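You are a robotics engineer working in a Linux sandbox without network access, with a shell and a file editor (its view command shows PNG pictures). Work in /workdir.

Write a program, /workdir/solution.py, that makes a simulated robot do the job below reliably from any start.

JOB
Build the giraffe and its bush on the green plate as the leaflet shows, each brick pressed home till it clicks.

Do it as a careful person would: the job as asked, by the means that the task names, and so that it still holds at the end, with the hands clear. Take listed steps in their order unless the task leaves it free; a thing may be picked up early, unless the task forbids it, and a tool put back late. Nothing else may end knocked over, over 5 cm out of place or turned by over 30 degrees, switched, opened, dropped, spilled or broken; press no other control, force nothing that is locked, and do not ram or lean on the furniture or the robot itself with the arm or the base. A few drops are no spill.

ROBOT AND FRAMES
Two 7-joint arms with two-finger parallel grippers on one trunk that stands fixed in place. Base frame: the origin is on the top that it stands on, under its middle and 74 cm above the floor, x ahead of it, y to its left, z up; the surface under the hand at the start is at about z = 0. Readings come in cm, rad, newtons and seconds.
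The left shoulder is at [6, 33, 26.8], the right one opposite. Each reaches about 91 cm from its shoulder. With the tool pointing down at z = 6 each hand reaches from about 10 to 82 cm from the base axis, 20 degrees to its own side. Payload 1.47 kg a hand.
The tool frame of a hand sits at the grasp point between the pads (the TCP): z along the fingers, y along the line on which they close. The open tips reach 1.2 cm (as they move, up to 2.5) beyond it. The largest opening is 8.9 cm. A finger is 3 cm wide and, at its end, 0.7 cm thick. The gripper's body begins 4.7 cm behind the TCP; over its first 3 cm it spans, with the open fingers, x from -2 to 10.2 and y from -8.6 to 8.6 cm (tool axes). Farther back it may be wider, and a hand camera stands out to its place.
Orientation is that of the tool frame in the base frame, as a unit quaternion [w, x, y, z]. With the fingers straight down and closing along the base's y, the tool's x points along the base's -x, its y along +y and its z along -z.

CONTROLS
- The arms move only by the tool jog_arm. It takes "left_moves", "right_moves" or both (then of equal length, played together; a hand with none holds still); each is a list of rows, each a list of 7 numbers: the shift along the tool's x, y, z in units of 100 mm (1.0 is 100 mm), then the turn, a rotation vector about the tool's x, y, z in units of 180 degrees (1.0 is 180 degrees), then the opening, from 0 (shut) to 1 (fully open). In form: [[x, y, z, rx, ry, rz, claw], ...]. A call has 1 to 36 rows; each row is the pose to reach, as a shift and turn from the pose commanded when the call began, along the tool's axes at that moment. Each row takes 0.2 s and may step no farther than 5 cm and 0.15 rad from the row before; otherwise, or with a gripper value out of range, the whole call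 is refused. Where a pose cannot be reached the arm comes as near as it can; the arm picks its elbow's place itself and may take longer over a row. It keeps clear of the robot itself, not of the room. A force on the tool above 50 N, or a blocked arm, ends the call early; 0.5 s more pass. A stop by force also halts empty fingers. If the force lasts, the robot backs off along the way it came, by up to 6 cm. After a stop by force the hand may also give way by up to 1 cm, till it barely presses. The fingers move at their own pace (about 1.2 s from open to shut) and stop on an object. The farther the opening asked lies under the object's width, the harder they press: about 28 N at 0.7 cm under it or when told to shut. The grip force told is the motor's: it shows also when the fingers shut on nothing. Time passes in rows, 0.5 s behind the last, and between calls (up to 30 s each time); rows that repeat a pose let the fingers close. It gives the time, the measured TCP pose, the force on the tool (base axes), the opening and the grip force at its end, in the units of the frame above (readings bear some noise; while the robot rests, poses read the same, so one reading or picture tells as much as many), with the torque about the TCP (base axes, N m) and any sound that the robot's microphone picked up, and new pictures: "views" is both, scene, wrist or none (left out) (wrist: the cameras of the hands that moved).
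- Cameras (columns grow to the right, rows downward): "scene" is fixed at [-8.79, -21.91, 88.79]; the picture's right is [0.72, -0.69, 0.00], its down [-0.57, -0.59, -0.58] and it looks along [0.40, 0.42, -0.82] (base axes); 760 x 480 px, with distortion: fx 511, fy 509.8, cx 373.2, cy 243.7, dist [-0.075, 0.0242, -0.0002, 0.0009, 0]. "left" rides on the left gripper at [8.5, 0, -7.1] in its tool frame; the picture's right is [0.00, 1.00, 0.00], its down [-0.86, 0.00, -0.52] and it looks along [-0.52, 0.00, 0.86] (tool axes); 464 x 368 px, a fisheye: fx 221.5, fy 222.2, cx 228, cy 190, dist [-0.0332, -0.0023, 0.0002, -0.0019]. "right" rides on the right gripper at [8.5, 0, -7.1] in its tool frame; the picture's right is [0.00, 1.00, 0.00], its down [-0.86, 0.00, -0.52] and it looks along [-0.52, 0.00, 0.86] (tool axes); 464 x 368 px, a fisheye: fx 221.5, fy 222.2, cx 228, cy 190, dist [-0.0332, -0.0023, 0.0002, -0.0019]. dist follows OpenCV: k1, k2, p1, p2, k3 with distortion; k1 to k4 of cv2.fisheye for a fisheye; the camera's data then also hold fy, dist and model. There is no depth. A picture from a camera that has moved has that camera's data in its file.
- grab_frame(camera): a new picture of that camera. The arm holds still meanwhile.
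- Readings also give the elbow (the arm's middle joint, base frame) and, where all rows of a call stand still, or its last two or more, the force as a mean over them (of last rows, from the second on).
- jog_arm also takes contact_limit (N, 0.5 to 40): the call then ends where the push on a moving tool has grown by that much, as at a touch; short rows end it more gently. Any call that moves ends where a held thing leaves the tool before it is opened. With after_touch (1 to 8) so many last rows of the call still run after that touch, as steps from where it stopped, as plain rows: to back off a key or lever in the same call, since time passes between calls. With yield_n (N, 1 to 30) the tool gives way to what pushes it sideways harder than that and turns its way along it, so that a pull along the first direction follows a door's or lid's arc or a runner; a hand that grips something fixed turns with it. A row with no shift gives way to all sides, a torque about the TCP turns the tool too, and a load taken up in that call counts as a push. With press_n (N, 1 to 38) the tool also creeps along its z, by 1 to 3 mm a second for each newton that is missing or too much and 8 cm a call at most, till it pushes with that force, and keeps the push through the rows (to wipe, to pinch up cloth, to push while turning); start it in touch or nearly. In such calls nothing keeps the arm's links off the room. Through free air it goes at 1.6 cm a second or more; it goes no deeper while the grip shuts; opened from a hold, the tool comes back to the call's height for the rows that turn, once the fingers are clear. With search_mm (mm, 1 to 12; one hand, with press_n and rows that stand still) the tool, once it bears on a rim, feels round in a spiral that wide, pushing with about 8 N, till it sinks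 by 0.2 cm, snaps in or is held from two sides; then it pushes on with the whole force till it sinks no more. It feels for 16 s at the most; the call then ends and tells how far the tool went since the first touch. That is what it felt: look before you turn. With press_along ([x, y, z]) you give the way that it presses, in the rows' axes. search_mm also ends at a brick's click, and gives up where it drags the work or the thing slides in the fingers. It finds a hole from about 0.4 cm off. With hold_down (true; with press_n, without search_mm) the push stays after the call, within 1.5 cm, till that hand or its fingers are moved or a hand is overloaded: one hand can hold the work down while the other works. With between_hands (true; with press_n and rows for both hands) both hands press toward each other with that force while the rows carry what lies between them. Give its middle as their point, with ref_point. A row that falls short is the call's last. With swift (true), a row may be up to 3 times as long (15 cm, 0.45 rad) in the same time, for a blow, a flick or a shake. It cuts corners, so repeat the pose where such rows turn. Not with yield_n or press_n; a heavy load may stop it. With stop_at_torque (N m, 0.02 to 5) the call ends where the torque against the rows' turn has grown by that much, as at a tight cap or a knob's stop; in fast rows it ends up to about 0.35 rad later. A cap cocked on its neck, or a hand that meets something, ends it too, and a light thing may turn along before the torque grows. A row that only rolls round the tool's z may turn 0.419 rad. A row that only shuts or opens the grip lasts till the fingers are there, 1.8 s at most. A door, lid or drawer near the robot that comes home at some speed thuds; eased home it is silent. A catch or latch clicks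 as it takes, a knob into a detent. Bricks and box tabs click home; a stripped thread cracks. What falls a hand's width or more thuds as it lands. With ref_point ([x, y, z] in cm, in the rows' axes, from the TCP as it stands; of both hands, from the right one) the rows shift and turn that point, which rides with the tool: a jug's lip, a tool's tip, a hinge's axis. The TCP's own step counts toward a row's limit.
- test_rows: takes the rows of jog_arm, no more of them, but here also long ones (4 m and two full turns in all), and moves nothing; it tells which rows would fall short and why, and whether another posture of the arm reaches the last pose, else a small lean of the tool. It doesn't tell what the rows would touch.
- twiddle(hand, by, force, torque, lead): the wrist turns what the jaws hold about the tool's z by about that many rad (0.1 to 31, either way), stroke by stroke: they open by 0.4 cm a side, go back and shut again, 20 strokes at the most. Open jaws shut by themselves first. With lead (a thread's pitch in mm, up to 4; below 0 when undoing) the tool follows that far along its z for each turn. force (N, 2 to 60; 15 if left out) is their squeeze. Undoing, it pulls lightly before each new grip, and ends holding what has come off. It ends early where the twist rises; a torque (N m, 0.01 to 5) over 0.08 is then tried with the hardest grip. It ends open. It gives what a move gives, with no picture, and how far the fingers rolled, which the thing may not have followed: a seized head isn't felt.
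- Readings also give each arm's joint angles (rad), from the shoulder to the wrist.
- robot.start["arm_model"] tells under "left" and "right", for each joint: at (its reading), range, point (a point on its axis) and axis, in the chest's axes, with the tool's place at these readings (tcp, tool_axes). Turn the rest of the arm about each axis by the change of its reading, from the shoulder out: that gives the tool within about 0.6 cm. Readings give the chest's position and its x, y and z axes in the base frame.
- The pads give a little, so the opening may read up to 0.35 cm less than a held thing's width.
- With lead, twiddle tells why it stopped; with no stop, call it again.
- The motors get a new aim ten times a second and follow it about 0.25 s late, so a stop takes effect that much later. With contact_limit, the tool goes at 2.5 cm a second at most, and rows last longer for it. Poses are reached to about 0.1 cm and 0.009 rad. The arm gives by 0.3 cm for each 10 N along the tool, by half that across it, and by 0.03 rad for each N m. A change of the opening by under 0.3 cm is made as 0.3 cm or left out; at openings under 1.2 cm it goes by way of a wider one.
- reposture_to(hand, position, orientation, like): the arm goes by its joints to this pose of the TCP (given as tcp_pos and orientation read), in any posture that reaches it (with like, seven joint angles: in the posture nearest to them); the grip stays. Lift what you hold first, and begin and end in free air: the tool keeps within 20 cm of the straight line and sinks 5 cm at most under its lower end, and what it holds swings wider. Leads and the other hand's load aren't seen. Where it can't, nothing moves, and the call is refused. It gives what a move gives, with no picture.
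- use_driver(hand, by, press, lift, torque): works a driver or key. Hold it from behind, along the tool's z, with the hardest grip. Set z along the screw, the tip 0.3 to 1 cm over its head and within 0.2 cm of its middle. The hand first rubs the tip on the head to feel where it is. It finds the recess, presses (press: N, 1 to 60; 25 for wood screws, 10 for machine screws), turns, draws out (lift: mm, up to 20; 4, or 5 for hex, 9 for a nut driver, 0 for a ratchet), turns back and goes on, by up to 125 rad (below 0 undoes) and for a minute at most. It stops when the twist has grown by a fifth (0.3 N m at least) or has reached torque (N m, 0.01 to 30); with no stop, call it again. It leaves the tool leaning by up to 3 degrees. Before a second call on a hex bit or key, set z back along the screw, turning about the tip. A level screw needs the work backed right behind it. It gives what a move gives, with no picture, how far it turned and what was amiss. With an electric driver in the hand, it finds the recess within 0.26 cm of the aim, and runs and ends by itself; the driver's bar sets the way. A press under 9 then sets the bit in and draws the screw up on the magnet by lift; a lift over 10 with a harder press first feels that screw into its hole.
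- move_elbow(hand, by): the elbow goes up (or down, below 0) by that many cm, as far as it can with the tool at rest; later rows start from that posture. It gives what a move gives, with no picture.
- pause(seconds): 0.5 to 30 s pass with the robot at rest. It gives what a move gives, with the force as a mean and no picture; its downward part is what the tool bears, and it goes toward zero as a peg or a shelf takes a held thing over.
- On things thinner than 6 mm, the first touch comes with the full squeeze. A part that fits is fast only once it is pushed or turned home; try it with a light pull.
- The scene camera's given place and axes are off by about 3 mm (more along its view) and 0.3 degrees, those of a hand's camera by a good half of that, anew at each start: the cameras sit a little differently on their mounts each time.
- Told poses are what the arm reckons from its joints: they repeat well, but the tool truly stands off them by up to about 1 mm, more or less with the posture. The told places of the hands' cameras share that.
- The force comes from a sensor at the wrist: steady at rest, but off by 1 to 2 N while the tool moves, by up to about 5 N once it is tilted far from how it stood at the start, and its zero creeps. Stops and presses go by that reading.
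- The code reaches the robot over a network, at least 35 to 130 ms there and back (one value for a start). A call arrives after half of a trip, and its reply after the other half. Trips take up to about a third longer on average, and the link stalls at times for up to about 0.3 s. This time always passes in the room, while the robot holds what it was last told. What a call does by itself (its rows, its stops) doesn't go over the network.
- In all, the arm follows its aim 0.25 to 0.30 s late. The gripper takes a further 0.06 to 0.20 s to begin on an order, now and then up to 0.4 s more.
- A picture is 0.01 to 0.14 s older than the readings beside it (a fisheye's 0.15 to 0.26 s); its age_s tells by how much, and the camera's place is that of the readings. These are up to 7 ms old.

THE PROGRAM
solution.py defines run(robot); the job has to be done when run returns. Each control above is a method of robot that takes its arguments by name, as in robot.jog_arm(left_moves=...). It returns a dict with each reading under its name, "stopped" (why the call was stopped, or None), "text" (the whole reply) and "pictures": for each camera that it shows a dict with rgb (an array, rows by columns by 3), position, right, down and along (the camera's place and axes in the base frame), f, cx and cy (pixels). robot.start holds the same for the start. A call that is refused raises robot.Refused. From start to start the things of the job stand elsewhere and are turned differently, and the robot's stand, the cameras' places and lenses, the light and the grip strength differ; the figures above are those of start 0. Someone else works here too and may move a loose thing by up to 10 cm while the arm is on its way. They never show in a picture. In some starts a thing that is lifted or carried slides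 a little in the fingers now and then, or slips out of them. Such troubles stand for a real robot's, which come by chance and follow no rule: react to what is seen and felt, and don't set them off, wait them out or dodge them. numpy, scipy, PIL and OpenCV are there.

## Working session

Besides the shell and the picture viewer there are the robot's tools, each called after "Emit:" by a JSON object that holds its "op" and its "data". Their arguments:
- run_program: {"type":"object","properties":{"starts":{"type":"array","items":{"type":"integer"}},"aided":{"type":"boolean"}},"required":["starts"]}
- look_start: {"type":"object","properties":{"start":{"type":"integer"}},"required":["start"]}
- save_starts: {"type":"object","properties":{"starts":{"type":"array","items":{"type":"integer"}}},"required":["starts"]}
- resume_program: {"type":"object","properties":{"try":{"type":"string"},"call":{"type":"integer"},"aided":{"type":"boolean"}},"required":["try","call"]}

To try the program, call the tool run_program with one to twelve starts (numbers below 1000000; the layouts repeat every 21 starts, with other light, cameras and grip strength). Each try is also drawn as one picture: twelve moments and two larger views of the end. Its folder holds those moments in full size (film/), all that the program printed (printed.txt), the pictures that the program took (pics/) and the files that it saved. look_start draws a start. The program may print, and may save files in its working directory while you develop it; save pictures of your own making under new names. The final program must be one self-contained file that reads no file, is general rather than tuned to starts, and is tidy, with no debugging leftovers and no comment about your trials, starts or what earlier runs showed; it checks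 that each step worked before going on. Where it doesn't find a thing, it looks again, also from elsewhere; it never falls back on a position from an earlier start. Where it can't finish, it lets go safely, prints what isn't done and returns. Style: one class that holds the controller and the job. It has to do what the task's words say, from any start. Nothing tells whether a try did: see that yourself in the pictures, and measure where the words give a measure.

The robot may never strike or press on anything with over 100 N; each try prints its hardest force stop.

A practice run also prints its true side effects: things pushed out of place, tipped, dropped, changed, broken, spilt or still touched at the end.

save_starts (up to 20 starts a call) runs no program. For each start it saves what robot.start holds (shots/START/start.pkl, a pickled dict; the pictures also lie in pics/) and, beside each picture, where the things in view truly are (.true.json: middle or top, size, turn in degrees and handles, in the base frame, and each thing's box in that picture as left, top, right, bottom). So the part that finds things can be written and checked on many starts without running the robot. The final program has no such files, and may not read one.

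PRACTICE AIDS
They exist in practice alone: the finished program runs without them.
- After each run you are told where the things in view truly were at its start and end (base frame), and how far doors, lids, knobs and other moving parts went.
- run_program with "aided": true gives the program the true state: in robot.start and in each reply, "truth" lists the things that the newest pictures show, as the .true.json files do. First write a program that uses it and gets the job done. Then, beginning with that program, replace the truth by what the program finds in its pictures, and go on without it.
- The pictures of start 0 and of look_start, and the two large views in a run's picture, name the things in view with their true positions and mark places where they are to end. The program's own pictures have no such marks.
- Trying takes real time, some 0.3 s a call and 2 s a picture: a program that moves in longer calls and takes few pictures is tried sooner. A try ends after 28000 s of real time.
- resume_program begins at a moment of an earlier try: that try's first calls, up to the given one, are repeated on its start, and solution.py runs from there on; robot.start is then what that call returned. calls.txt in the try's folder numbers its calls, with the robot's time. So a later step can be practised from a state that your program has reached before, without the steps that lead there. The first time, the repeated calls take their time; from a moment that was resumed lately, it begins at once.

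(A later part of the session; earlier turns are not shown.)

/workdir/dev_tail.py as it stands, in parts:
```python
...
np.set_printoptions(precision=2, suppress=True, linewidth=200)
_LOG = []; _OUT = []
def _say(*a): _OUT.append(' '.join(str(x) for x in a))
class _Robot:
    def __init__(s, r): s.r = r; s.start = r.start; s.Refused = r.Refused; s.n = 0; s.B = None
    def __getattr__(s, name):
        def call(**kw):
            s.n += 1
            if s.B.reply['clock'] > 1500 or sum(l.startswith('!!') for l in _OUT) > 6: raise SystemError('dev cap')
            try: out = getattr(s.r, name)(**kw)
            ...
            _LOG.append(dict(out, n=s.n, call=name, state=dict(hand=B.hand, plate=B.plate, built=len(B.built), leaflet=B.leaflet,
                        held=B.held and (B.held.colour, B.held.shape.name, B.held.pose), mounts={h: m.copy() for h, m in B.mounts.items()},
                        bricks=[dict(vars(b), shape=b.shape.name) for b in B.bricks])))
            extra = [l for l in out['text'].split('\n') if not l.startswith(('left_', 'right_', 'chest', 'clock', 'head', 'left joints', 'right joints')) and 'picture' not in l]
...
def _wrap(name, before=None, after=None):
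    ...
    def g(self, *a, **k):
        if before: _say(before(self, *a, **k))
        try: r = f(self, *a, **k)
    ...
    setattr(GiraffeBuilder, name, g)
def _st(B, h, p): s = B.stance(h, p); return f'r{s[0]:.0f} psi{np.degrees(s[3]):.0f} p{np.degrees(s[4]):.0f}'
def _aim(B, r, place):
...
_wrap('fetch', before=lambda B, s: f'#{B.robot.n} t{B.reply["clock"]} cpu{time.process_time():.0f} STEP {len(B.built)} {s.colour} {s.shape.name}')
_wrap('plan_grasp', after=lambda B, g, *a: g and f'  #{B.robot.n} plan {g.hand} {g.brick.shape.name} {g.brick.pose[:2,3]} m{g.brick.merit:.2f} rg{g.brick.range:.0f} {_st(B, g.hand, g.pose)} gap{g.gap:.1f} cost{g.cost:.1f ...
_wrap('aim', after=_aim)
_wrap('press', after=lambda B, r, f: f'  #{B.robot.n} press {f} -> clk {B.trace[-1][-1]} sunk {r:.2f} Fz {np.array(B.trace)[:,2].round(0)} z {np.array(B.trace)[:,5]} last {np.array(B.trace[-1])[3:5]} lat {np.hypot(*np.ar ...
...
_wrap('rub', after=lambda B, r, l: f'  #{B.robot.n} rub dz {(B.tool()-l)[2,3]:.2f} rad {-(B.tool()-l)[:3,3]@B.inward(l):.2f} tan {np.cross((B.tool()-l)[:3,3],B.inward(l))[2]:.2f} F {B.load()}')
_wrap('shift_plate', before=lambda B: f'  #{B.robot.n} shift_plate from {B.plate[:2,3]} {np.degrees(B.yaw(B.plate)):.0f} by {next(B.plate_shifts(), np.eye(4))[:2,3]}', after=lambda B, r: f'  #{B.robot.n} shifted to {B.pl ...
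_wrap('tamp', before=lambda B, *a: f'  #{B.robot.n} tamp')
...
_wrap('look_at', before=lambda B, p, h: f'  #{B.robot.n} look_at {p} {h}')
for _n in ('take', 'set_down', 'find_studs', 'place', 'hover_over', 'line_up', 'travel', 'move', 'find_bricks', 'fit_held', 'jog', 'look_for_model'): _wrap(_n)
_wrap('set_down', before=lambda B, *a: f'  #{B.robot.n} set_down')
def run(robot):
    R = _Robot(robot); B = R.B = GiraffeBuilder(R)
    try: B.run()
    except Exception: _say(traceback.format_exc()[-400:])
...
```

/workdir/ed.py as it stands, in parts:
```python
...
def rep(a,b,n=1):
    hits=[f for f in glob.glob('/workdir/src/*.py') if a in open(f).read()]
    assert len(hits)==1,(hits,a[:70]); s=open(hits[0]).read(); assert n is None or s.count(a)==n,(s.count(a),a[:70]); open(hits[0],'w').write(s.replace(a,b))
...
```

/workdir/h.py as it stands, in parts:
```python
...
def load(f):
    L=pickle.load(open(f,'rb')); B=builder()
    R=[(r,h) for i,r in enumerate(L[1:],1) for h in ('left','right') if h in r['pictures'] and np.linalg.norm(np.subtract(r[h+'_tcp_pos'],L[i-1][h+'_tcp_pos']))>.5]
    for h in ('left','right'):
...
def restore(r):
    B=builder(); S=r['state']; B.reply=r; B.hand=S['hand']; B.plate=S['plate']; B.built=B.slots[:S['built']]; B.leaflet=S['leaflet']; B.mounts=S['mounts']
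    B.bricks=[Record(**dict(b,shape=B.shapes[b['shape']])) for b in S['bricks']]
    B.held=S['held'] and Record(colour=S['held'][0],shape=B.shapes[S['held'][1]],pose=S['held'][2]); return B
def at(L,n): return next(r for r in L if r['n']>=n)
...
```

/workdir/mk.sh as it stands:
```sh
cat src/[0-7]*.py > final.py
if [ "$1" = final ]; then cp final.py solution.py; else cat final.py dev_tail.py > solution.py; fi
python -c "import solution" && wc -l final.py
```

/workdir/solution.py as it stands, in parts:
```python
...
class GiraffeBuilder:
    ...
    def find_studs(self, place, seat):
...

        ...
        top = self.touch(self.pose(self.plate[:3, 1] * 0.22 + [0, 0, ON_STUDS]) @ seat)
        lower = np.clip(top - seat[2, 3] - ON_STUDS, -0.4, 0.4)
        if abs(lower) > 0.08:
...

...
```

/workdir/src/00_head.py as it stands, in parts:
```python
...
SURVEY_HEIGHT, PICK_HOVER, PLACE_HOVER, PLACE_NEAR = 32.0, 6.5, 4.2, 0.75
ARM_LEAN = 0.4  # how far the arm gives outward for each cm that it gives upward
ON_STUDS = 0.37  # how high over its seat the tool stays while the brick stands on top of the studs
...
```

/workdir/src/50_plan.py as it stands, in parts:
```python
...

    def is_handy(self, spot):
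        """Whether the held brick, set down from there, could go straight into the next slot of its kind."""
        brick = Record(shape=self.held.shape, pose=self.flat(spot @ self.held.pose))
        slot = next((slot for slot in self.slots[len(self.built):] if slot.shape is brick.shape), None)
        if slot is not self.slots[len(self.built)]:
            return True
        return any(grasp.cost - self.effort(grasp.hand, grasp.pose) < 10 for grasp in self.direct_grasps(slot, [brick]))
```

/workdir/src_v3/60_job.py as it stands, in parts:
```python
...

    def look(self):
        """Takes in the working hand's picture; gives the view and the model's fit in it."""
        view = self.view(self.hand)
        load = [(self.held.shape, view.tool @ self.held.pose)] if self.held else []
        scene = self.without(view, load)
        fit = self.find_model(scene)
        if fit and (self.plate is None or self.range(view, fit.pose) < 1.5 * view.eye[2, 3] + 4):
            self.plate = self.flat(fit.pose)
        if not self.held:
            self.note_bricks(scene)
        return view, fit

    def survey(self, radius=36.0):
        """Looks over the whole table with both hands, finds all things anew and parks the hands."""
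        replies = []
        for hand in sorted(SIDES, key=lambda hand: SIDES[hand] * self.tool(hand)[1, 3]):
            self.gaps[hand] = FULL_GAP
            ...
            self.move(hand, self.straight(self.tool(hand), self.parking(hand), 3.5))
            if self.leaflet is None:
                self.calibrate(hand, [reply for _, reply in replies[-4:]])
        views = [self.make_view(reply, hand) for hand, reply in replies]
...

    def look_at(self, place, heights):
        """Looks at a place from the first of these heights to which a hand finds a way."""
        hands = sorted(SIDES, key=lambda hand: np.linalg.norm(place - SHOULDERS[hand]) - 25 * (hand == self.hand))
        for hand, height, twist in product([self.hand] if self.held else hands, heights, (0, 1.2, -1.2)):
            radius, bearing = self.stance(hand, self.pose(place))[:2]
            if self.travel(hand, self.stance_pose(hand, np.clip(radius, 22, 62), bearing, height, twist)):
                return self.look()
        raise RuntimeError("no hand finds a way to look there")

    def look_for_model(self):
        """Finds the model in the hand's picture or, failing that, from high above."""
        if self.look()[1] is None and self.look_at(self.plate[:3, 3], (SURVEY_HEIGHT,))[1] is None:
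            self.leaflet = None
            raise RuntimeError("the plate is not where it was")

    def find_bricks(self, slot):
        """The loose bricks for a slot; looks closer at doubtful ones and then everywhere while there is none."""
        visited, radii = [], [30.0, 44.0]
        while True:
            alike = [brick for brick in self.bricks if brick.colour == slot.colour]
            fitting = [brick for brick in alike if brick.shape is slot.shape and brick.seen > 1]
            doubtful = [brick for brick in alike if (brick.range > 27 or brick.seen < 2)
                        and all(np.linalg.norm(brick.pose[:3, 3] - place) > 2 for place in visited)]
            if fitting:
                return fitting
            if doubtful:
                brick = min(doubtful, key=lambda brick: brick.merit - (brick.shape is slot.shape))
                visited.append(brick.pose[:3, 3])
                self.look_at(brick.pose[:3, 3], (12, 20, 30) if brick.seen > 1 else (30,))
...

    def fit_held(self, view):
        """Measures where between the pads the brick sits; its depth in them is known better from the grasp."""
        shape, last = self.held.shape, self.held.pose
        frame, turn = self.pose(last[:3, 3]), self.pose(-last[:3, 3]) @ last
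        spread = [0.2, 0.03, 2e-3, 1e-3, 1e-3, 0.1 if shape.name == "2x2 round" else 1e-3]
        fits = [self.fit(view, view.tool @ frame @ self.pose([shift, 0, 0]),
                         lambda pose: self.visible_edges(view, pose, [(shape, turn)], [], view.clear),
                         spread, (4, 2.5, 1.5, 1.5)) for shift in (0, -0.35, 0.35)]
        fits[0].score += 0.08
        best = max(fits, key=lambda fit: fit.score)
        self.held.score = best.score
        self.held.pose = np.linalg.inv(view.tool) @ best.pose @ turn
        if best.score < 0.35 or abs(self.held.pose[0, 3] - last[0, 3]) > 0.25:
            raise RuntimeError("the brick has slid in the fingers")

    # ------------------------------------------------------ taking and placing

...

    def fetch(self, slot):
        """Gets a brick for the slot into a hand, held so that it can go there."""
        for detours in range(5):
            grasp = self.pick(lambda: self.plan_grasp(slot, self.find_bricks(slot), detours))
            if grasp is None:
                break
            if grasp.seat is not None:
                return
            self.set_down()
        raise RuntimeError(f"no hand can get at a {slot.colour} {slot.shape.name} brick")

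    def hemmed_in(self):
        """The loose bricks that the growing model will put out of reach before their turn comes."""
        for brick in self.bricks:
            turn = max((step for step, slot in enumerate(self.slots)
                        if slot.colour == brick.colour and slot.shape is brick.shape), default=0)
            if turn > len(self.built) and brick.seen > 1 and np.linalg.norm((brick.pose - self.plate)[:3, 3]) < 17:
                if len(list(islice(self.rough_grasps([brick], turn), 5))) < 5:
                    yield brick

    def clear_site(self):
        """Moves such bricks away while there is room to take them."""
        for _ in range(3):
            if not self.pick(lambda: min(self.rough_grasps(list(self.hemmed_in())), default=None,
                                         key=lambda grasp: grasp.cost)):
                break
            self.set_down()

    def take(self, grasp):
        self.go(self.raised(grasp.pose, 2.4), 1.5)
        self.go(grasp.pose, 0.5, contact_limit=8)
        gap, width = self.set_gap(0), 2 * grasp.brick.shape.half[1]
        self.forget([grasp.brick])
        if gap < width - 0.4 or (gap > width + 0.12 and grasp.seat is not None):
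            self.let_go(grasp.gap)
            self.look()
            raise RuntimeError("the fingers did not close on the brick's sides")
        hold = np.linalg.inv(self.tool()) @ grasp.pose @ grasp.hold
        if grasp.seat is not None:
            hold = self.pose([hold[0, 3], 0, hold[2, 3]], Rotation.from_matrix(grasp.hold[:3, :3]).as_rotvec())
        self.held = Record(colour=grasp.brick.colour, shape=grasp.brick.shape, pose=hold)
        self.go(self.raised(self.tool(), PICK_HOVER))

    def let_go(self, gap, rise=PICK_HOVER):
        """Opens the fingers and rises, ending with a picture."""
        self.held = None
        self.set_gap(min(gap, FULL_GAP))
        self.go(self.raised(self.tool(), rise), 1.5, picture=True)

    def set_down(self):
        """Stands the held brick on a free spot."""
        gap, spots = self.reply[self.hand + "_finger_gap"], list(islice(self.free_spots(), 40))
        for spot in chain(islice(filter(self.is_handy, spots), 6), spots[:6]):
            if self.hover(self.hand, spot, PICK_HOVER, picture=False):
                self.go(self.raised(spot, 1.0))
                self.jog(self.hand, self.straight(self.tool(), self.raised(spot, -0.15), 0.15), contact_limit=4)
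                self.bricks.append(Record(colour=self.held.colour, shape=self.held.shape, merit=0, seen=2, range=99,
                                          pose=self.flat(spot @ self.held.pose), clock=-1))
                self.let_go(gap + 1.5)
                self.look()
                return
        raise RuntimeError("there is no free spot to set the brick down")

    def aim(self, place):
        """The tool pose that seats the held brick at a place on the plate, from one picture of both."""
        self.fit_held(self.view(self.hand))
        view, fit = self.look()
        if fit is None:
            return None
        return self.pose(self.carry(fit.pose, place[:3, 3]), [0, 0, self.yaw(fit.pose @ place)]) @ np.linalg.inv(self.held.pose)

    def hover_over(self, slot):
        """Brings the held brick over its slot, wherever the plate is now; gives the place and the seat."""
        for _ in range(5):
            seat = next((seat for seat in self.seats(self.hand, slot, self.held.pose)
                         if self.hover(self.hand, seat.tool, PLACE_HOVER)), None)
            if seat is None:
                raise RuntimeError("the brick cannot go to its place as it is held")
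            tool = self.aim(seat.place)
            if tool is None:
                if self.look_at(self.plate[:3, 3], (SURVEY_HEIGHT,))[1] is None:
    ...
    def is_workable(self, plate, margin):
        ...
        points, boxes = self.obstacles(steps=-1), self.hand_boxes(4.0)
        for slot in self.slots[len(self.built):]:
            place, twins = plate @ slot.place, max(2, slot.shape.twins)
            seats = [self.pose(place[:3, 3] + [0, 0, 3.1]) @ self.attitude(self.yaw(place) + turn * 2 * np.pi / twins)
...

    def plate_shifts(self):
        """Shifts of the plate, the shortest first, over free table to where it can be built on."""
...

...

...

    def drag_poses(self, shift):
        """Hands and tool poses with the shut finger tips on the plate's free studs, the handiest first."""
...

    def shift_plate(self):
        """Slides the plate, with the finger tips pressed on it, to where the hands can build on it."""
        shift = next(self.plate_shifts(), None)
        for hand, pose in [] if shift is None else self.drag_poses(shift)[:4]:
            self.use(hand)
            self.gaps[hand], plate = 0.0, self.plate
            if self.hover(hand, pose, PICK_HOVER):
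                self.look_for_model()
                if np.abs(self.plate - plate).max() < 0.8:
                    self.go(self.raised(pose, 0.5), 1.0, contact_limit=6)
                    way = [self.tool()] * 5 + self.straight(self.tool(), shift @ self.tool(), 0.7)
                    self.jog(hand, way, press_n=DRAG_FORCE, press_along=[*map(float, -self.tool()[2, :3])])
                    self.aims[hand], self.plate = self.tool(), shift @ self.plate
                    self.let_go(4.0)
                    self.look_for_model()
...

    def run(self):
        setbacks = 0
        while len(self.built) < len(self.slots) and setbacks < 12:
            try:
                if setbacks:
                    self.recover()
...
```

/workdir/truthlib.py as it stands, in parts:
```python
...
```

```bash
cd /workdir; cat > /tmp/p.py <<'E'
import sys; sys.path.insert(0,'/workdir')
from ed import *
meth('is_handy','''
    def is_handy(self, spot):
        """Whether the held brick, set down from there, could go straight into the next slot, if that is for its kind."""
        brick, slot = Record(shape=self.held.shape, pose=self.flat(spot @ self.held.pose)), self.slots[len(self.built)]
        return slot.shape is not brick.shape or any(
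            grasp.cost - self.effort(grasp.hand, grasp.pose) < 10 for grasp in self.direct_grasps(slot, [brick]))
''')
meth('look','''
    def look(self):
        """Takes in the working hand's picture; gives the model's fit in it, or None."""
        view = self.view(self.hand)
        scene = self.without(view, [(self.held.shape, view.tool @ self.held.pose)] if self.held else [])
        fit = self.find_model(scene)
        if fit and (self.plate is None or self.range(view, fit.pose) < 1.5 * view.eye[2, 3] + 4):
            self.plate = self.flat(fit.pose)
        if not self.held:
            self.note_bricks(scene)
        return fit
''')
rep('''    def survey(self, radius=36.0):
        """Looks over the whole table with both hands, finds all things anew and parks the hands."""
        replies = []
''','''    def survey(self):
        """Looks over the whole table with both hands, from elsewhere than last time, and finds all things anew."""
        replies, radius = [], SURVEY_RADII[self.surveys % len(SURVEY_RADII)]
        self.surveys += 1
''')
rep("ARM_LEAN = 0.4 ","SURVEY_RADII = (36.0, 29.0, 44.0)\nARM_LEAN = 0.4 ")
rep("            if self.leaflet is None:\n                self.calibrate","            if self.surveys == 1:\n                self.calibrate")
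meth('look_at','''
    def look_at(self, place, heights):
        """Looks at a place from the first of these heights over it to which a hand finds a way; gives the model's fit."""
        hands = sorted(SIDES, key=lambda hand: np.linalg.norm(place - SHOULDERS[hand]) - 15 * (hand == self.hand))
        for hand, height, twist in product([self.hand] if self.held else hands, heights, (0, 1.2, -1.2, 2.3, -2.3)):
            radius, bearing = self.stance(hand, self.pose(place))[:2]
            goal = self.stance_pose(hand, np.clip(radius, 22, 62), bearing, min(place[2] + height, 36), twist)
            if self.strain(hand, goal) < np.inf and self.travel(hand, goal):
                return self.look()
        return None
''')
meth('look_for_model','''
    def look_for_model(self):
        """Finds the model in the hand's picture or, failing that, from high above."""
        if self.look() is None and self.look_at(self.plate[:3, 3], (SURVEY_HEIGHT,)) is None:
            self.leaflet = None
            raise RuntimeError("the plate is not where it was")

    def search(self, kind):
        """Looks, pausing after each look, wherever a missing brick may be: where it fell, round the model, everywhere."""
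        for _ in range(2):
            if kind in self.upset:
                around = self.ring(self.plate[:3, 3], 10, 4)[:, :3]
                for place in [self.upset[kind], *around]:
                    self.look_at(place, (24, 30, 35))
                    yield True
            self.upset.setdefault(kind, self.plate[:3, 3])
            self.survey()
            yield True
''')
meth('find_bricks','''
    def find_bricks(self, colour, shape, count=1):
        """The loose bricks of a kind, the surest first; while there are too few, looks closer and then farther."""
        visited, search = [], self.search((colour, shape.name))
        while True:
            alike = sorted((brick for brick in self.bricks if brick.colour == colour),
                           key=lambda brick: -brick.merit - 9 * brick.trusted)
            doubtful = [brick for brick in alike if (brick.range > 26 or brick.trusted and brick.seen < 2)
                        and all(np.linalg.norm(brick.pose[:3, 3] - place) > 2 for place in visited)]
            fitting = [brick for brick in alike if brick.shape.kind is shape
                       and (brick.seen > 1 if brick.trusted else all(brick is not other for other in doubtful))]
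            if len(fitting) >= count:
                return fitting
            if len(visited) >= 12 or (colour, shape.name) in self.upset:
                doubtful = [brick for brick in doubtful if not brick.trusted or brick.seen < 2][:12 - len(visited)]
            if doubtful:
                brick = min(doubtful, key=lambda brick: brick.merit - (brick.shape.kind is shape))
                visited.append(brick.pose[:3, 3])
                self.look_at(brick.pose[:3, 3], (30,) if brick.trusted and brick.seen < 2 else (12, 20, 30))
            elif next(search, False):
                visited = []
            else:
                return fitting
''')
meth('fit_held','''
    def fit_held(self, view):
        """Measures where between the pads the brick sits, and how far it has slid down in them."""
        shape, last, fits = self.held.shape, self.held.pose, []
        turn = self.pose(-last[:3, 3]) @ last
        spread = [0.2, 0.03, 2e-3, 1e-3, 1e-3, 0.1 if shape.name == "2x2 round" else 1e-3]
        for slid in (0, 0.25, 0.5, 0.75):
            fit = self.fit(view, view.tool @ self.pose(last[:3, 3] + [0, 0, slid]),
                           lambda pose: self.visible_edges(view, pose, [(shape, turn)], [], view.clear), spread)
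            pose = np.linalg.inv(view.tool) @ fit.pose @ turn
            fits.append((fit.score + 0.06 * (slid == 0) - 0.4 * abs(pose[0, 3] - last[0, 3]), pose))
        score, self.held.pose = max(fits, key=lambda fit: fit[0])
        self.held.score = score
        if score < 0.33 or self.held.pose[2, 3] > self.reach(shape) + LAYER - 0.45:
            raise RuntimeError("the brick has slid in the fingers")
''')
meth('pick','''
    def approach(self, plan):
        """Brings a hand over the move that plan gives, till a picture from there confirms that move; gives it, or None."""
        for _ in range(20):
            move = plan()
            if move is None:
                break
            self.use(move.hand)
            self.gaps[self.hand] = move.gap
            shift, turn = self.between(self.tool(), self.raised(move.pose, PICK_HOVER))
            if np.linalg.norm(shift) < 2.5 and np.linalg.norm(turn) < 0.3 and move.brick.clock >= self.reply["clock"]:
                return move
            if self.hover(self.hand, move.pose, PICK_HOVER):
                self.look()
                if move.brick.clock < self.reply["clock"] and any(brick is move.brick for brick in self.bricks):
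                    self.failed.append((self.hand, move.pose))
                    move.brick.seen = 1
        return None

    def relocate(self, move):
        """Carries or slides a brick to somewhere handier."""
        if move.slide is None:
            self.take(move)
            self.set_down()
        else:
            self.handled = move.brick.colour, move.brick.shape.name
            self.drag(move)
            move.brick.pose = move.slide @ move.brick.pose
            self.forget([move.brick])
            self.upset[self.handled] = move.brick.pose[:3, 3]
            self.look()
''')
meth('fetch','''
    def fetch(self, slot):
        """Gets a brick for the slot into a hand, held so that it can go there."""
        for detours in range(8):
            self.gather()
            move = self.approach(lambda: self.plan_grasp(slot, self.find_bricks(slot.colour, slot.shape), detours))
            if move is None:
                break
            if move.seat is not None:
                self.take(move)
                return
            self.relocate(move)
        self.failed = []
        raise RuntimeError(f"no {slot.colour} {slot.shape.name} brick is to be found or got at")

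    def off_their_feet(self, colour, shape):
        """Those of the bricks of a kind that are still needed which do not stand upright on the table."""
        count = sum(slot.colour == colour and slot.shape is shape for slot in self.slots[len(self.built):])
        return [brick for brick in self.find_bricks(colour, shape, count)[:count] if brick.shape is not shape]

    def gather(self):
        """Finds the bricks that may have fallen and stands them on their feet again."""
        for colour, name in list(self.upset):
            fallen = []

            def plan():
                fallen[:] = self.off_their_feet(colour, self.shapes[name])
                return self.plan_move(fallen)

            for move in islice(iter(lambda: self.approach(plan), None), 8):
                self.relocate(move)
            if not fallen:
                del self.upset[colour, name]
        doubted = [brick for brick in self.bricks if not brick.trusted and all(brick.colour != kind[0] for kind in self.upset)]
        for brick in doubted:
            brick.trusted, brick.seen, brick.clock = True, 2 if brick.merit > 1.7 else 1, -1
        self.forget([brick for brick in doubted if brick.shape is not brick.shape.kind])
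''')
rep("if turn > len(self.built) and brick.seen > 1 and","if turn > len(self.built) and brick.trusted and brick.seen > 1 and")
meth('clear_site','''
    def clear_site(self):
        """Moves such bricks away while there is room to take them."""
        def plan():
            return min(self.rough_grasps(list(self.hemmed_in())), default=None, key=lambda grasp: grasp.cost)

        for move in islice(iter(lambda: self.approach(plan), None), 3):
            self.relocate(move)
''')
meth('take','''
    def take(self, grasp):
        """Goes down to a brick, grips it and lifts it."""
        brick, self.handled = grasp.brick, (grasp.brick.colour, grasp.brick.shape.name)
        self.failed.append((self.hand, grasp.pose))
        self.go(self.raised(grasp.pose, 2.4), 1.5)
        self.go(grasp.pose, 0.5, contact_limit=8)
        self.forget([brick])
        gap, width = self.set_gap(0), 2 * brick.shape.half.min()
        if gap < width - 0.45 or (gap > width + 0.12 and grasp.seat is not None):
            self.set_gap(grasp.gap)
            raise RuntimeError("the fingers did not close on the brick's sides")
        hold = np.linalg.inv(self.tool()) @ grasp.pose @ grasp.hold
        if grasp.seat is not None:
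            hold = self.pose([hold[0, 3], 0, hold[2, 3]], Rotation.from_matrix(grasp.hold[:3, :3]).as_rotvec())
        self.held = Record(colour=brick.colour, shape=brick.shape, pose=hold, origin=grasp.pose)
        self.go(self.raised(self.tool(), PICK_HOVER))
        self.failed.pop()
''')
meth('set_down','''
    def set_down(self):
        """Puts the held brick on a free spot or, failing that, back where it was."""
        held, gap, spots = self.held, self.reply[self.hand + "_finger_gap"], list(islice(self.free_spots(), 40))
        for spot in chain(islice(filter(self.is_handy, spots), 6), spots[:12], [held.origin]):
            if self.hover(self.hand, spot, PICK_HOVER, picture=False):
                self.go(self.raised(spot, 1.4))
                self.jog(self.hand, self.straight(self.tool(), self.raised(spot, -0.4), 0.15), contact_limit=4)
                pose = self.flat(spot @ held.pose)
                if (held.colour, held.shape.name) in self.upset:
                    self.upset[held.colour, held.shape.name] = pose[:3, 3]
                else:
                    self.bricks.append(Record(colour=held.colour, shape=held.shape, pose=pose, merit=0, seen=2,
                                              trusted=True, range=99, clock=-1))
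                self.let_go(gap + 1.5)
                self.look()
                return
        raise RuntimeError("there is no free spot to set the brick down")

    def drag(self, move):
        """Slides a thing over the table, with the shut finger tips pressed on it."""
        self.failed.append((self.hand, move.pose))
        self.go(self.raised(move.pose, 2.4), 1.5)
        self.go(self.raised(move.pose, 0.5), 0.5, contact_limit=6)
        start, push = self.tool(), DRAG_FORCE + self.reply[self.hand + "_force"][2]
        self.jog(self.hand, [start] * 6 + self.straight(start, move.slide @ start, 0.7),
                 press_n=float(np.clip(push, 2, 12)), press_along=[*map(float, -start[2, :3])])
        self.aims[self.hand] = self.tool()
        self.go(self.raised(self.tool(), 1.5), 0.75)
        self.let_go(4.0, PICK_HOVER - 1.5)
''')
rep("        view, fit = self.look()\n","        fit = self.look()\n")
rep("(SURVEY_HEIGHT,))[1] is None:\n                    break","(SURVEY_HEIGHT,)) is None:\n                    self.leaflet = None\n                    break")
meth('place','''
    def holds_fast(self, grip):
        """Grips a brick on the model again and pulls lightly; whether the model comes up with it."""
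        self.go(self.raised(grip, 3.0))
        self.go(grip, 0.5, contact_limit=8)
        self.set_gap(0)
        self.go(self.raised(grip, 0.8), 0.4, picture=True)
        view = self.view(self.hand)
        resting, lifted = (self.model_fit(view, self.pose([0, 0, height]) @ self.plate, (4, 2.5, 1.5)) for height in (0, 0.75))
        if lifted.score > resting.score:
            self.go(self.raised(grip, 0.05), 0.4)
        return lifted.score > resting.score

    def place(self, slot):
        """Presses the held brick home in its slot."""
        place, seat = self.hover_over(slot)
        aside, clicks, gap = self.aside(slot), self.clicks, 2 * slot.shape.half[1] + 0.8
        above, near = aside @ self.raised(seat, PLACE_HOVER - 0.5), aside @ self.raised(seat, PLACE_NEAR)
        self.move(self.hand, self.straight(self.tool(), above, 1) + self.straight(above, near, 0.5), contact_limit=6)
        top = self.find_studs(place, seat)
        if self.clicks == clicks:
            self.press(HELD_FORCE)
        held, grip = self.held, self.tool()
        if self.clicks == clicks and top - grip[2, 3] + self.tamp(slot) < 0.3 and self.clicks == clicks:
            if not self.holds_fast(grip):
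                self.held = held
                raise RuntimeError("the brick does not go home")
        self.built.append(slot)
        self.handled = None
        self.let_go(gap, PLACE_HOVER + 1 if self.held else 4.0)
        self.look()
''')
meth('plate_shifts','''
    def plate_slides(self):
        """Slides of the plate, the shortest first, over free table to where it can be built on."""
        points, shape = self.obstacles(steps=-1), self.shapes["plate"]
        shifts = sorted((np.array([x, y, 0]) for x, y in product(np.arange(-15.0, 15.1, 1.5), repeat=2)), key=np.linalg.norm)
        for need, shift in product((1.5, 0.3), shifts[1:]):
            way = [self.pose(share * shift) @ self.plate for share in (1, 0.8, 0.6, 0.4, 0.2)]
            if (self.is_inside(way[0][:3, 3]) and self.room(shape, way[0], points) > need
                    and all(self.room(shape, plate, points) > 0.1 for plate in way[1:]) and self.is_workable(way[0], 1.3)):
                yield self.pose(shift)

    def plate_drags(self):
        """The ways to slide the plate there by its free studs."""
        spots = self.carry(self.plate, [[x, y, PLATE + STUD_HEIGHT] for x in (-4.8, -2.4, 0, 2.4, 4.8) for y in (-3.2, 0, 3.2)])
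        for slide in islice(self.plate_slides(), 5):
            yield from self.drags(spots, slide, self.obstacles(), self.obstacles(steps=-1))
''')
meth('drag_poses','')
meth('shift_plate','''
    def shift_plate(self):
        """Slides the plate to where the hands can build on it."""
        for move in islice(self.plate_drags(), 4):
            self.use(move.hand)
            self.gaps[self.hand], plate = 0.0, self.plate
            if self.hover(self.hand, move.pose, PICK_HOVER):
                self.look_for_model()
                if np.abs(self.plate - plate).max() < 0.8:
                    self.drag(move)
                    self.plate = move.slide @ self.plate
                    self.look_for_model()
                return
''')
meth('recover','''
    # ----------------------------------------------------------------- the job

    def recover(self, setbacks):
        """After a setback: rises, puts down what the hand still holds and looks again."""
        hand, tool = self.hand, self.tool()
        if self.handled:
            self.upset[self.handled], self.handled = tool[:3, 3] * [1, 1, 0], None
        if not self.held and self.gaps[hand] == 0:
            self.set_gap(3.0)
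        self.aims[hand] = tool
        rise = np.clip(SURVEY_HEIGHT - tool[2, 3], 0, PICK_HOVER)
        self.jog(hand, self.straight(tool, self.raised(tool, rise), 1.5))
        self.aims[hand] = self.tool()
        self.look()
        if self.held:
            self.set_down()
        if setbacks % 4 == 0:
            self.survey()

    def build_next(self):
        """Does the leaflet's next step."""
        if self.leaflet is None or self.plate is None:
            self.survey()
        self.gather()
        for _ in range(3):
            if not self.is_workable(self.plate, 0.0):
                self.shift_plate()
        self.clear_site()
        slot = self.slots[len(self.built)]
        self.fetch(slot)
        self.place(slot)

    def inspect(self):
        """Checks from above that the model stands as it was built."""
        if self.built and self.look_at(self.plate[:3, 3], (SURVEY_HEIGHT + 3,)) is None:
            raise RuntimeError("the model does not look as it should")

    def attempt(self, *actions):
        """Does one thing after another; False, with the reason printed, where one of them fails."""
        try:
            for action in actions:
                action()
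        except (RuntimeError, self.robot.Refused) as setback:
            print(f"Setback with {len(self.built)} bricks built: {setback}")
            return False
        return True
''')
meth('run','''
    def run(self):
        setbacks = 0
        while len(self.built) < len(self.slots) and setbacks < MAX_SETBACKS:
            recovery = [lambda: self.recover(setbacks)] if setbacks else []
            setbacks = 0 if self.attempt(*recovery, self.build_next) else setbacks + 1
        if setbacks:
            self.attempt(lambda: self.recover(1))
        self.attempt(self.inspect)
        self.attempt(self.park)
        for slot in self.slots[len(self.built):]:
            print(f"Not built: the {slot.colour} {slot.shape.name} brick of step {self.slots.index(slot) + 1}")
        if len(self.built) == len(self.slots):
            print("The giraffe and its bush are built.")
''')
E
python /tmp/p.py; python - <<'E'
import re
s=open('/workdir/src/60_job.py').read()
s=s.replace('''        for slot in self.slots[len(self.built):]:
            print(f"Not built: the {slot.colour} {slot.shape.name} brick of step {self.slots.index(slot) + 1}")''','''        for number, slot in list(enumerate(self.slots, 1))[len(self.built):]:
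            print(f"Not built: brick {number}, the {slot.colour} {slot.shape.name}")''')
open('/workdir/src/60_job.py','w').write(s)
s=open('/workdir/t9.py').read()
s=s.replace("seen=2,merit=2","seen=2,trusted=True,merit=2").replace("sh=None if w else next(B.plate_shifts(),None); D=[] if sh is None else B.drag_poses(sh)","D=[] if w else list(islice(B.plate_drags(),1))")
open('/workdir/t9.py','w').write(s)
s=open('/workdir/t10.py').read()
s=s.replace("seen=2,merit=2","seen=2,trusted=True,merit=2")
a=s.index("            sh=next("); b=s.index("        det=0")
s=s[:a]+'''            D=next(B.plate_drags(),None)
            if not D: log.append(f'{i}:NOSHIFT{B.plate[:2,3].round(0)}')
            else: B.plate=D.slide@B.plate; log.append(f'{i}:shift{np.linalg.norm(D.slide[:2,3]):.1f}{B.stance(D.hand,D.pose)[4:].round(1)}')
'''+s[b:]
s=s.replace("            B.forget([g.brick]); put","""            if g.slide is not None: g.brick.pose=g.slide@g.brick.pose; put(g.hand,g.slide@g.pose); det+=1; log.append(f'{i}:DRAG{np.linalg.norm(g.slide[:2,3]):.0f}{B.stance(g.hand,g.pose)[3:].round(1)}'); continue
            B.forget([g.brick]); put""").replace("det>4","det>7")
open('/workdir/t10.py','w').write(s)
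E
sh mk.sh; time python t10.py 0
```

```text
1686 final.py
0 0:shift3.0[ 0. -0.] 2:R-25 6:R20 9:R-25 16:R-15 8s
1 2:R-15 9:R-15 12:R-25 9s
2 2:R-15 9:R-15 11:R-15 12:R-25 15:R-15 16:R-25 12s
3 9:R-25 12:R-15 16:R-25 15s
4 0:R-15 2:R-15 9:R-15 10:R-15 12:R-25 11s
5 0:R-15 2:R-15 9:R-15 12:R-15 14:R0 14:right 16:left 7s
6 E 0:R-15 2:R-15 12:R-25 6s
7 2:R-15 9:R-25 11:R-15 12:R-25 6s
8 0:shift3.0[ 0. -0.] 0:R-15 2:R-25 9:R-33 12:R-25 16:R-25 12s
9 0:R-15 2:R-25 9:R-33 12:R-15 13:right 13:R57 16:left 16:R-15 13s
10 0:shift6.0[-0. -0.] 2:R-15 9:R-15 11:R-0 13:R-33 8s
11 2:R-25 9:R-25 12:R-15 11s
12 0:R-15 2:R-15 9:R-15 12:R-33 13:R-25 16:R-15 10s
13 2:R-25 9:R20 7s
14 9:DRAG8[-0.  -0.6 -0. ] 9:R20 12:R-15 6s
15 0:R-15 2:R-25 12:R-15 16:R-33 10s
16 2:R-15 8:R-15 9:R-15 11:R20 12:R-15 8s
17 0:shift6.7[ 0. -0.] 0:R-15 2:R-25 6:R20 9:DRAG8[-1.6 -0.  -0.6] 9:R-15 12:R-15 13:R-15 16:R-15 15s
18 0:R-15 2:R-15 9:DRAG9[-1.6 -0.  -0.6] 9:R20 14:R-15 7s
19 0:shift4.2[-0. -0.] 2:R-15 5:R-15 11:R-0 13:R-25 6s
20 0:R-15 1:R-15 2:R-25 9:DRAG9[ 0.  -0.5 -0. ] 9:R20 11:R-15 12:R-15 13:R-15 7s
real	1m40.701s
user	2m35.105s
sys	0m3.815s
```

```bash
cd /workdir; cat > t21.py <<'E'
from h import *
import multiprocessing as mp
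cv2.setNumThreads(1)
def job(d):
    L=getlog(d); out=[]; first=None
    for r in L:
        S=r['state']
        if not S['held']: first=None; continue
        if first is None: first=S['held'][2]; cnt=0
        if S['hand'] not in r.get('pictures',{}) or not r.get('truth'): continue
        cnt+=1
        if cnt>2: continue
        B=restore(r); B.held.pose=first.copy(); v=pview(B,r); c=(v.tool@first)[:3,3]
        T=[t for t in r['truth'] if np.linalg.norm(np.subtract(t['centre'],c+[0,0,1.2]))<1.5]
        if not T or abs(v.tool[2,2])<0.99: continue
        true=B.within(v.tool,tpose(B,T[0])[:3,3])
        err=''
        try: B.fit_held(v)
        except RuntimeError: err='RAISE'
        out.append((d[-7:],r['n'],B.held.shape.name,round(B.held.score,2),(true-first[:3,3]).round(2),(B.held.pose-first)[:3,3].round(2),err))
    return out
if __name__=='__main__':
    with mp.Pool(2) as P: R=sum(P.map(job,sorted(glob.glob('runs/019_*'))),[])
    print(len(R),'score pct',np.percentile([r[3] for r in R],[0,2,10,50]))
    for r in R:
        if r[4][2]>0.2 or r[5][2]>0.1 or r[6] or abs(r[5][0])>0.15: print(*r)
E
python t21.py
```

```text
119 score pct [0.21  0.224 0.436 0.68 ]
start10 341 2x2 round 0.27 [0.1  0.01 0.61] [-0.01  0.   -0.  ] RAISE
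start10 342 2x2 round 0.23 [ 0.1  -0.    0.66] [-0.01  0.   -0.  ] RAISE
start10 454 2x2 round 0.24 [ 0.52 -0.06  0.67] [-0. -0. -0.] RAISE
start10 455 2x2 round 0.21 [ 0.52 -0.01  0.69] [-0.11 -0.   -0.  ] RAISE
start10 476 2x2 round 0.24 [ 0.29 -0.02  0.44] [0.03 0.   0.  ] RAISE
start10 477 2x2 round 0.21 [ 0.28 -0.04  0.36] [0.08 0.   0.  ] RAISE
start10 494 2x2 round 0.23 [0.28 0.02 0.38] [ 0.   -0.    0.75] RAISE
start10 495 2x2 round 0.22 [0.28 0.04 0.41] [-0.15 -0.   -0.  ] RAISE
start10 511 2x2 round 0.3 [-0.05 -0.    0.36] [-0.04 -0.    0.75] RAISE
start12 134 2x2 0.65 [ 0.14 -0.02  0.36] [ 0.1  -0.    0.25] 
start12 135 2x2 0.67 [ 0.12 -0.03  0.36] [-0.08 -0.    0.5 ] 
start12 398 2x2 0.66 [0.01 0.   0.45] [-0.08 -0.    0.5 ] 
start12 399 2x2 0.72 [0.05 0.02 0.49] [-0.08 -0.01  0.5 ] 
start12 419 2x2 0.6 [0.07 0.02 0.39] [-0.04 -0.01  0.5 ] 
start12 420 2x2 0.69 [0.14 0.04 0.39] [-0.03 -0.01  0.5 ] 
start20 248 2x2 0.5 [0.03 0.01 0.39] [ 0.01 -0.    0.25] 
start20 250 2x2 0.51 [ 0.07 -0.04  0.38] [0.02 0.   0.25] 
start20 335 2x2 slope 0.42 [ 0.04 -0.04  0.36] [-0.12 -0.01  0.5 ] 
start20 337 2x2 slope 0.38 [ 0.07 -0.03  0.37] [-0.09 -0.    0.5 ] 
start20 432 2x2 0.55 [0.04 0.03 0.28] [0.07 0.   0.25] 
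start20 433 2x2 0.63 [0.09 0.05 0.26] [0.05 0.   0.25] 
start20 493 2x3 0.5 [ 0.06 -0.05  0.25] [-0.11 -0.01  0.5 ] 
start20 495 2x3 0.41 [ 0.05 -0.03  0.24] [-0.1  -0.01  0.5 ] 
```

```bash
cd /workdir; cat > /tmp/p.py <<'E'
import sys; sys.path.insert(0,'/workdir')
from ed import *
rep("for slid in (0, 0.25, 0.5, 0.75):","for slid in (0,) if self.held.felt else (0, 0.25, 0.5, 0.75):")
rep("pose=hold, origin=grasp.pose)","pose=hold, origin=grasp.pose, felt=False)")
rep("        lower = np.clip(top","        self.held.felt = True\n        lower = np.clip(top")
s=open('dev_tail.py').read()
s=s.replace("if s.B.reply['clock'] > 1500 or sum(l.startswith('!!') for l in _OUT) > 6","if s.B.reply['clock'] > _CAP[0] or sum(l.startswith('!!') for l in _OUT) > _CAP[1]").replace("_LOG = []; _OUT = []","_LOG = []; _OUT = []; _CAP = [2300, 16]")
s=s.replace("held=B.held and (B.held.colour, B.held.shape.name, B.held.pose)","upset=dict(B.upset), failed=list(B.failed), table=B.table, held=B.held and (B.held.colour, _nm(B.held.shape), B.held.pose)").replace("shape=b.shape.name) for","shape=_nm(b.shape)) for")
s=s.replace("class _Robot:","def _nm(s): return s.name if s is s.kind else s.name + '/%d' % [x is s for x in s.kind.fallen].index(True)\nclass _Robot:")
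a=s.index("_wrap('plan_grasp'"); b=s.index("_wrap('aim'")
s=s[:a]+'''def _mv(B, g): return f'{g.hand} {g.brick.colour[0]}{_nm(g.brick.shape)} {g.brick.pose[:3,3]} tilt{np.arccos(min(1,g.brick.pose[2,2])):.1f} m{g.brick.merit:.2f} rg{g.brick.range:.0f} {_st(B, g.hand, g.pose)} gap{g.gap:.1f} cost{g.cost:.1f} ' + (f'DRAG{g.slide[:2,3]}' if g.slide is not None else 'ROUGH ' + str(np.array(B.landing(g.brick.shape, g.hold))) if g.seat is None else _st(B, g.hand, g.seat))
_wrap('approach', after=lambda B, g, *a: g and f'  #{B.robot.n} move ' + _mv(B, g))
_wrap('hover', after=lambda B, r, h, p, *a, **k: not r and f'  #{B.robot.n} nohover {h} {_st(B, h, p)} {p[:3,3]}')
_wrap('gather', before=lambda B: B.upset and f'  #{B.robot.n} gather {B.upset}')
_wrap('off_their_feet', after=lambda B, r, c, s: f'  #{B.robot.n} strays ' + str([(_nm(b.shape), b.pose[:3,3].round(1), round(float(b.merit),2), int(b.range)) for b in B.bricks if b.colour == c and not b.trusted]).replace('array',''))
_wrap('holds_fast', after=lambda B, r, *a: f'  #{B.robot.n} holds_fast {r}')
'''+s[b:]
s=s.replace("if before: _say(before(self, *a, **k))","t = before and before(self, *a, **k)\n        if t: _say(t)")
s=s.replace(" by {next(B.plate_shifts(), np.eye(4))[:2,3]}","").replace("p{np.degrees(s[4]):.0f}'","p{np.degrees(s[4]):.0f}' + (f' roll{np.degrees(s[5]):.0f}' if abs(s[5]) > .1 else '')")
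s=s.replace("for _n in ('take',","for _n in ('drag', 'inspect', 'take',")
s=s.replace("    try: B.run()","    try: globals().get('_experiment', GiraffeBuilder.run)(B)")
s=s.replace("def run(robot):","def print(*a, _p=print):\n    if not str(a[0]).startswith('Setback'): _p(*a)\ndef run(robot):")
open('dev_tail.py','w').write(s)
s=open('h.py').read()
s=s.replace("shape=B.shapes[b['shape']]","shape=shp(B,b['shape']),trusted=b.get('trusted',True)").replace("shape=B.shapes[S['held'][1]],pose=S['held'][2]); return B","shape=shp(B,S['held'][1]),pose=S['held'][2],felt=False); B.upset=dict(S.get('upset',{})); B.failed=list(S.get('failed',[])); B.table=S.get('table',B.table); return B\ndef shp(B,n): return B.shapes[n] if '/' not in n else B.shapes[n.split('/')[0]].fallen[int(n.split('/')[1])]")
open('h.py','w').write(s)
E
python /tmp/p.py; cat > e8.py <<'E'

def _experiment(B):
    _CAP[:] = 1100, 25
    B.survey(); rng = np.random.default_rng(int(B.plate[0,3]*100)); h = B.hand
    def spot():
        pts = B.obstacles(); P = np.array([p for p in product(np.arange(12,45,1.),np.arange(-50,60,1.)) if B.is_inside(p,-2) and 25<np.hypot(*(p-SHOULDERS[h][:2]))<45])
        return max(P, key=lambda p: np.linalg.norm(pts[:,:2]-p,axis=1).min())
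    if abs(B.plate[1,3]-20.5) < 0.15:
        p = spot(); r, be = B.stance(h, B.pose([*p,0]))[:2]
        for pitch, tw in ((0,0),(-0.3,0),(-0.5,0),(0.5,1.6),(0.8,1.6),(1.0,1.6),(1.0,-1.6),(0.9,2.3)):
            B.gaps[h] = 1.6; g = B.stance_pose(h, r, be, B.tip(1.6)*np.cos(pitch)+1.6*abs(np.sin(pitch)), tw, pitch)
            if not B.hover(h, g, 4, picture=False): print('no', pitch, tw); continue
            B.go(B.pose([0,0,0.3])@g); f0 = B.reply[h+'_force'][2]
            for z in np.arange(0.2,-1.0,-0.1):
                B.jog(h, [B.pose([0,0,z])@g]*2)
                if B.reply[h+'_force'][2]-f0 > 1.5: break
            print('corner', pitch, tw, 'box corner z at touch', round(B.tool()[2,3]-g[2,3],2), 'F0', f0, 'F', B.reply[h+'_force'][2]); B.aims[h]=B.tool(); B.go(B.raised(g,4))
    def until(*acts):
        for k in range(4):
            if B.attempt(*([lambda: B.recover(k)] if k else []), *acts): return True
        return False
    near = [b for b in B.bricks if b.shape.form == 'slope' and B.stance(h, b.pose)[0] < 11.5]
    for b in near:
        at = b.pose[:3,3]
        def get():
            nonlocal at
            for _ in range(3):
                B.gather()
                m = B.approach(lambda: B.plan_move([min((b for b in B.bricks if b.colour == 'yellow'), key=lambda b: np.linalg.norm(b.pose[:3,3]-at))]))
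                B.relocate(m)
                if m.slide is None: break
                at = (m.slide @ m.brick.pose)[:3,3]
        _say('NEAR'); print('near-base slope', until(get))
    kinds = [('brown','1x1 round'),('yellow','2x2'),('lime','2x2 round'),('yellow','2x2 slope'),('brown','1x1 round'),('orange','2x2'),('yellow','2x3 slope'),('brown','2x2'),('yellow','2x3'),('yellow','2x6')]
    for i in np.roll(np.arange(10), -rng.integers(10))[:7]:
        c, k = kinds[i]; _say(f'DROP {c} {k} t{B.reply["clock"]}')
        def drop():
            B.gather()
            m = B.approach(lambda: min(B.rough_grasps([b for b in B.find_bricks(c, B.shapes[k]) if b.shape is b.shape.kind]), key=lambda g: g.cost, default=None))
            if m is None: raise RuntimeError('none')
            B.take(m); hh = B.hand; p = spot() if rng.random() < 0.65 else B.plate[:2,3] + rng.uniform(-4,4,2)
            r, be = B.stance(hh, B.pose([*p,0]))[:2]
            for tw in (1.5,-1.5,2.4,-2.4,0):
                if B.travel(hh, B.stance_pose(hh, r, be, rng.uniform(6,8), tw, rng.uniform(0.6,1.0), rng.choice([0,0.5,-0.5])), picture=False): break
            B.held = None; B.set_gap(6.0)
        if not until(drop): print(c, k, 'no drop'); continue
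        n0, t0 = len(_OUT), B.reply['clock']; ok = until(lambda: B.recover(1), B.gather) and not B.upset
        print(c, k, ok, f'{B.reply["clock"]-t0:.0f}s', [l.split('move ')[1].split(' [')[0].split(' ',1)[1] for l in _OUT[n0:] if ' move ' in l and '!!' not in l], sum(l.startswith('!!') for l in _OUT[n0:]))
    B.attempt(B.inspect); B.attempt(B.park)
E
sh mk.sh; cat e8.py >> solution.py; python -c "import solution"
```

```text
1687 final.py
```

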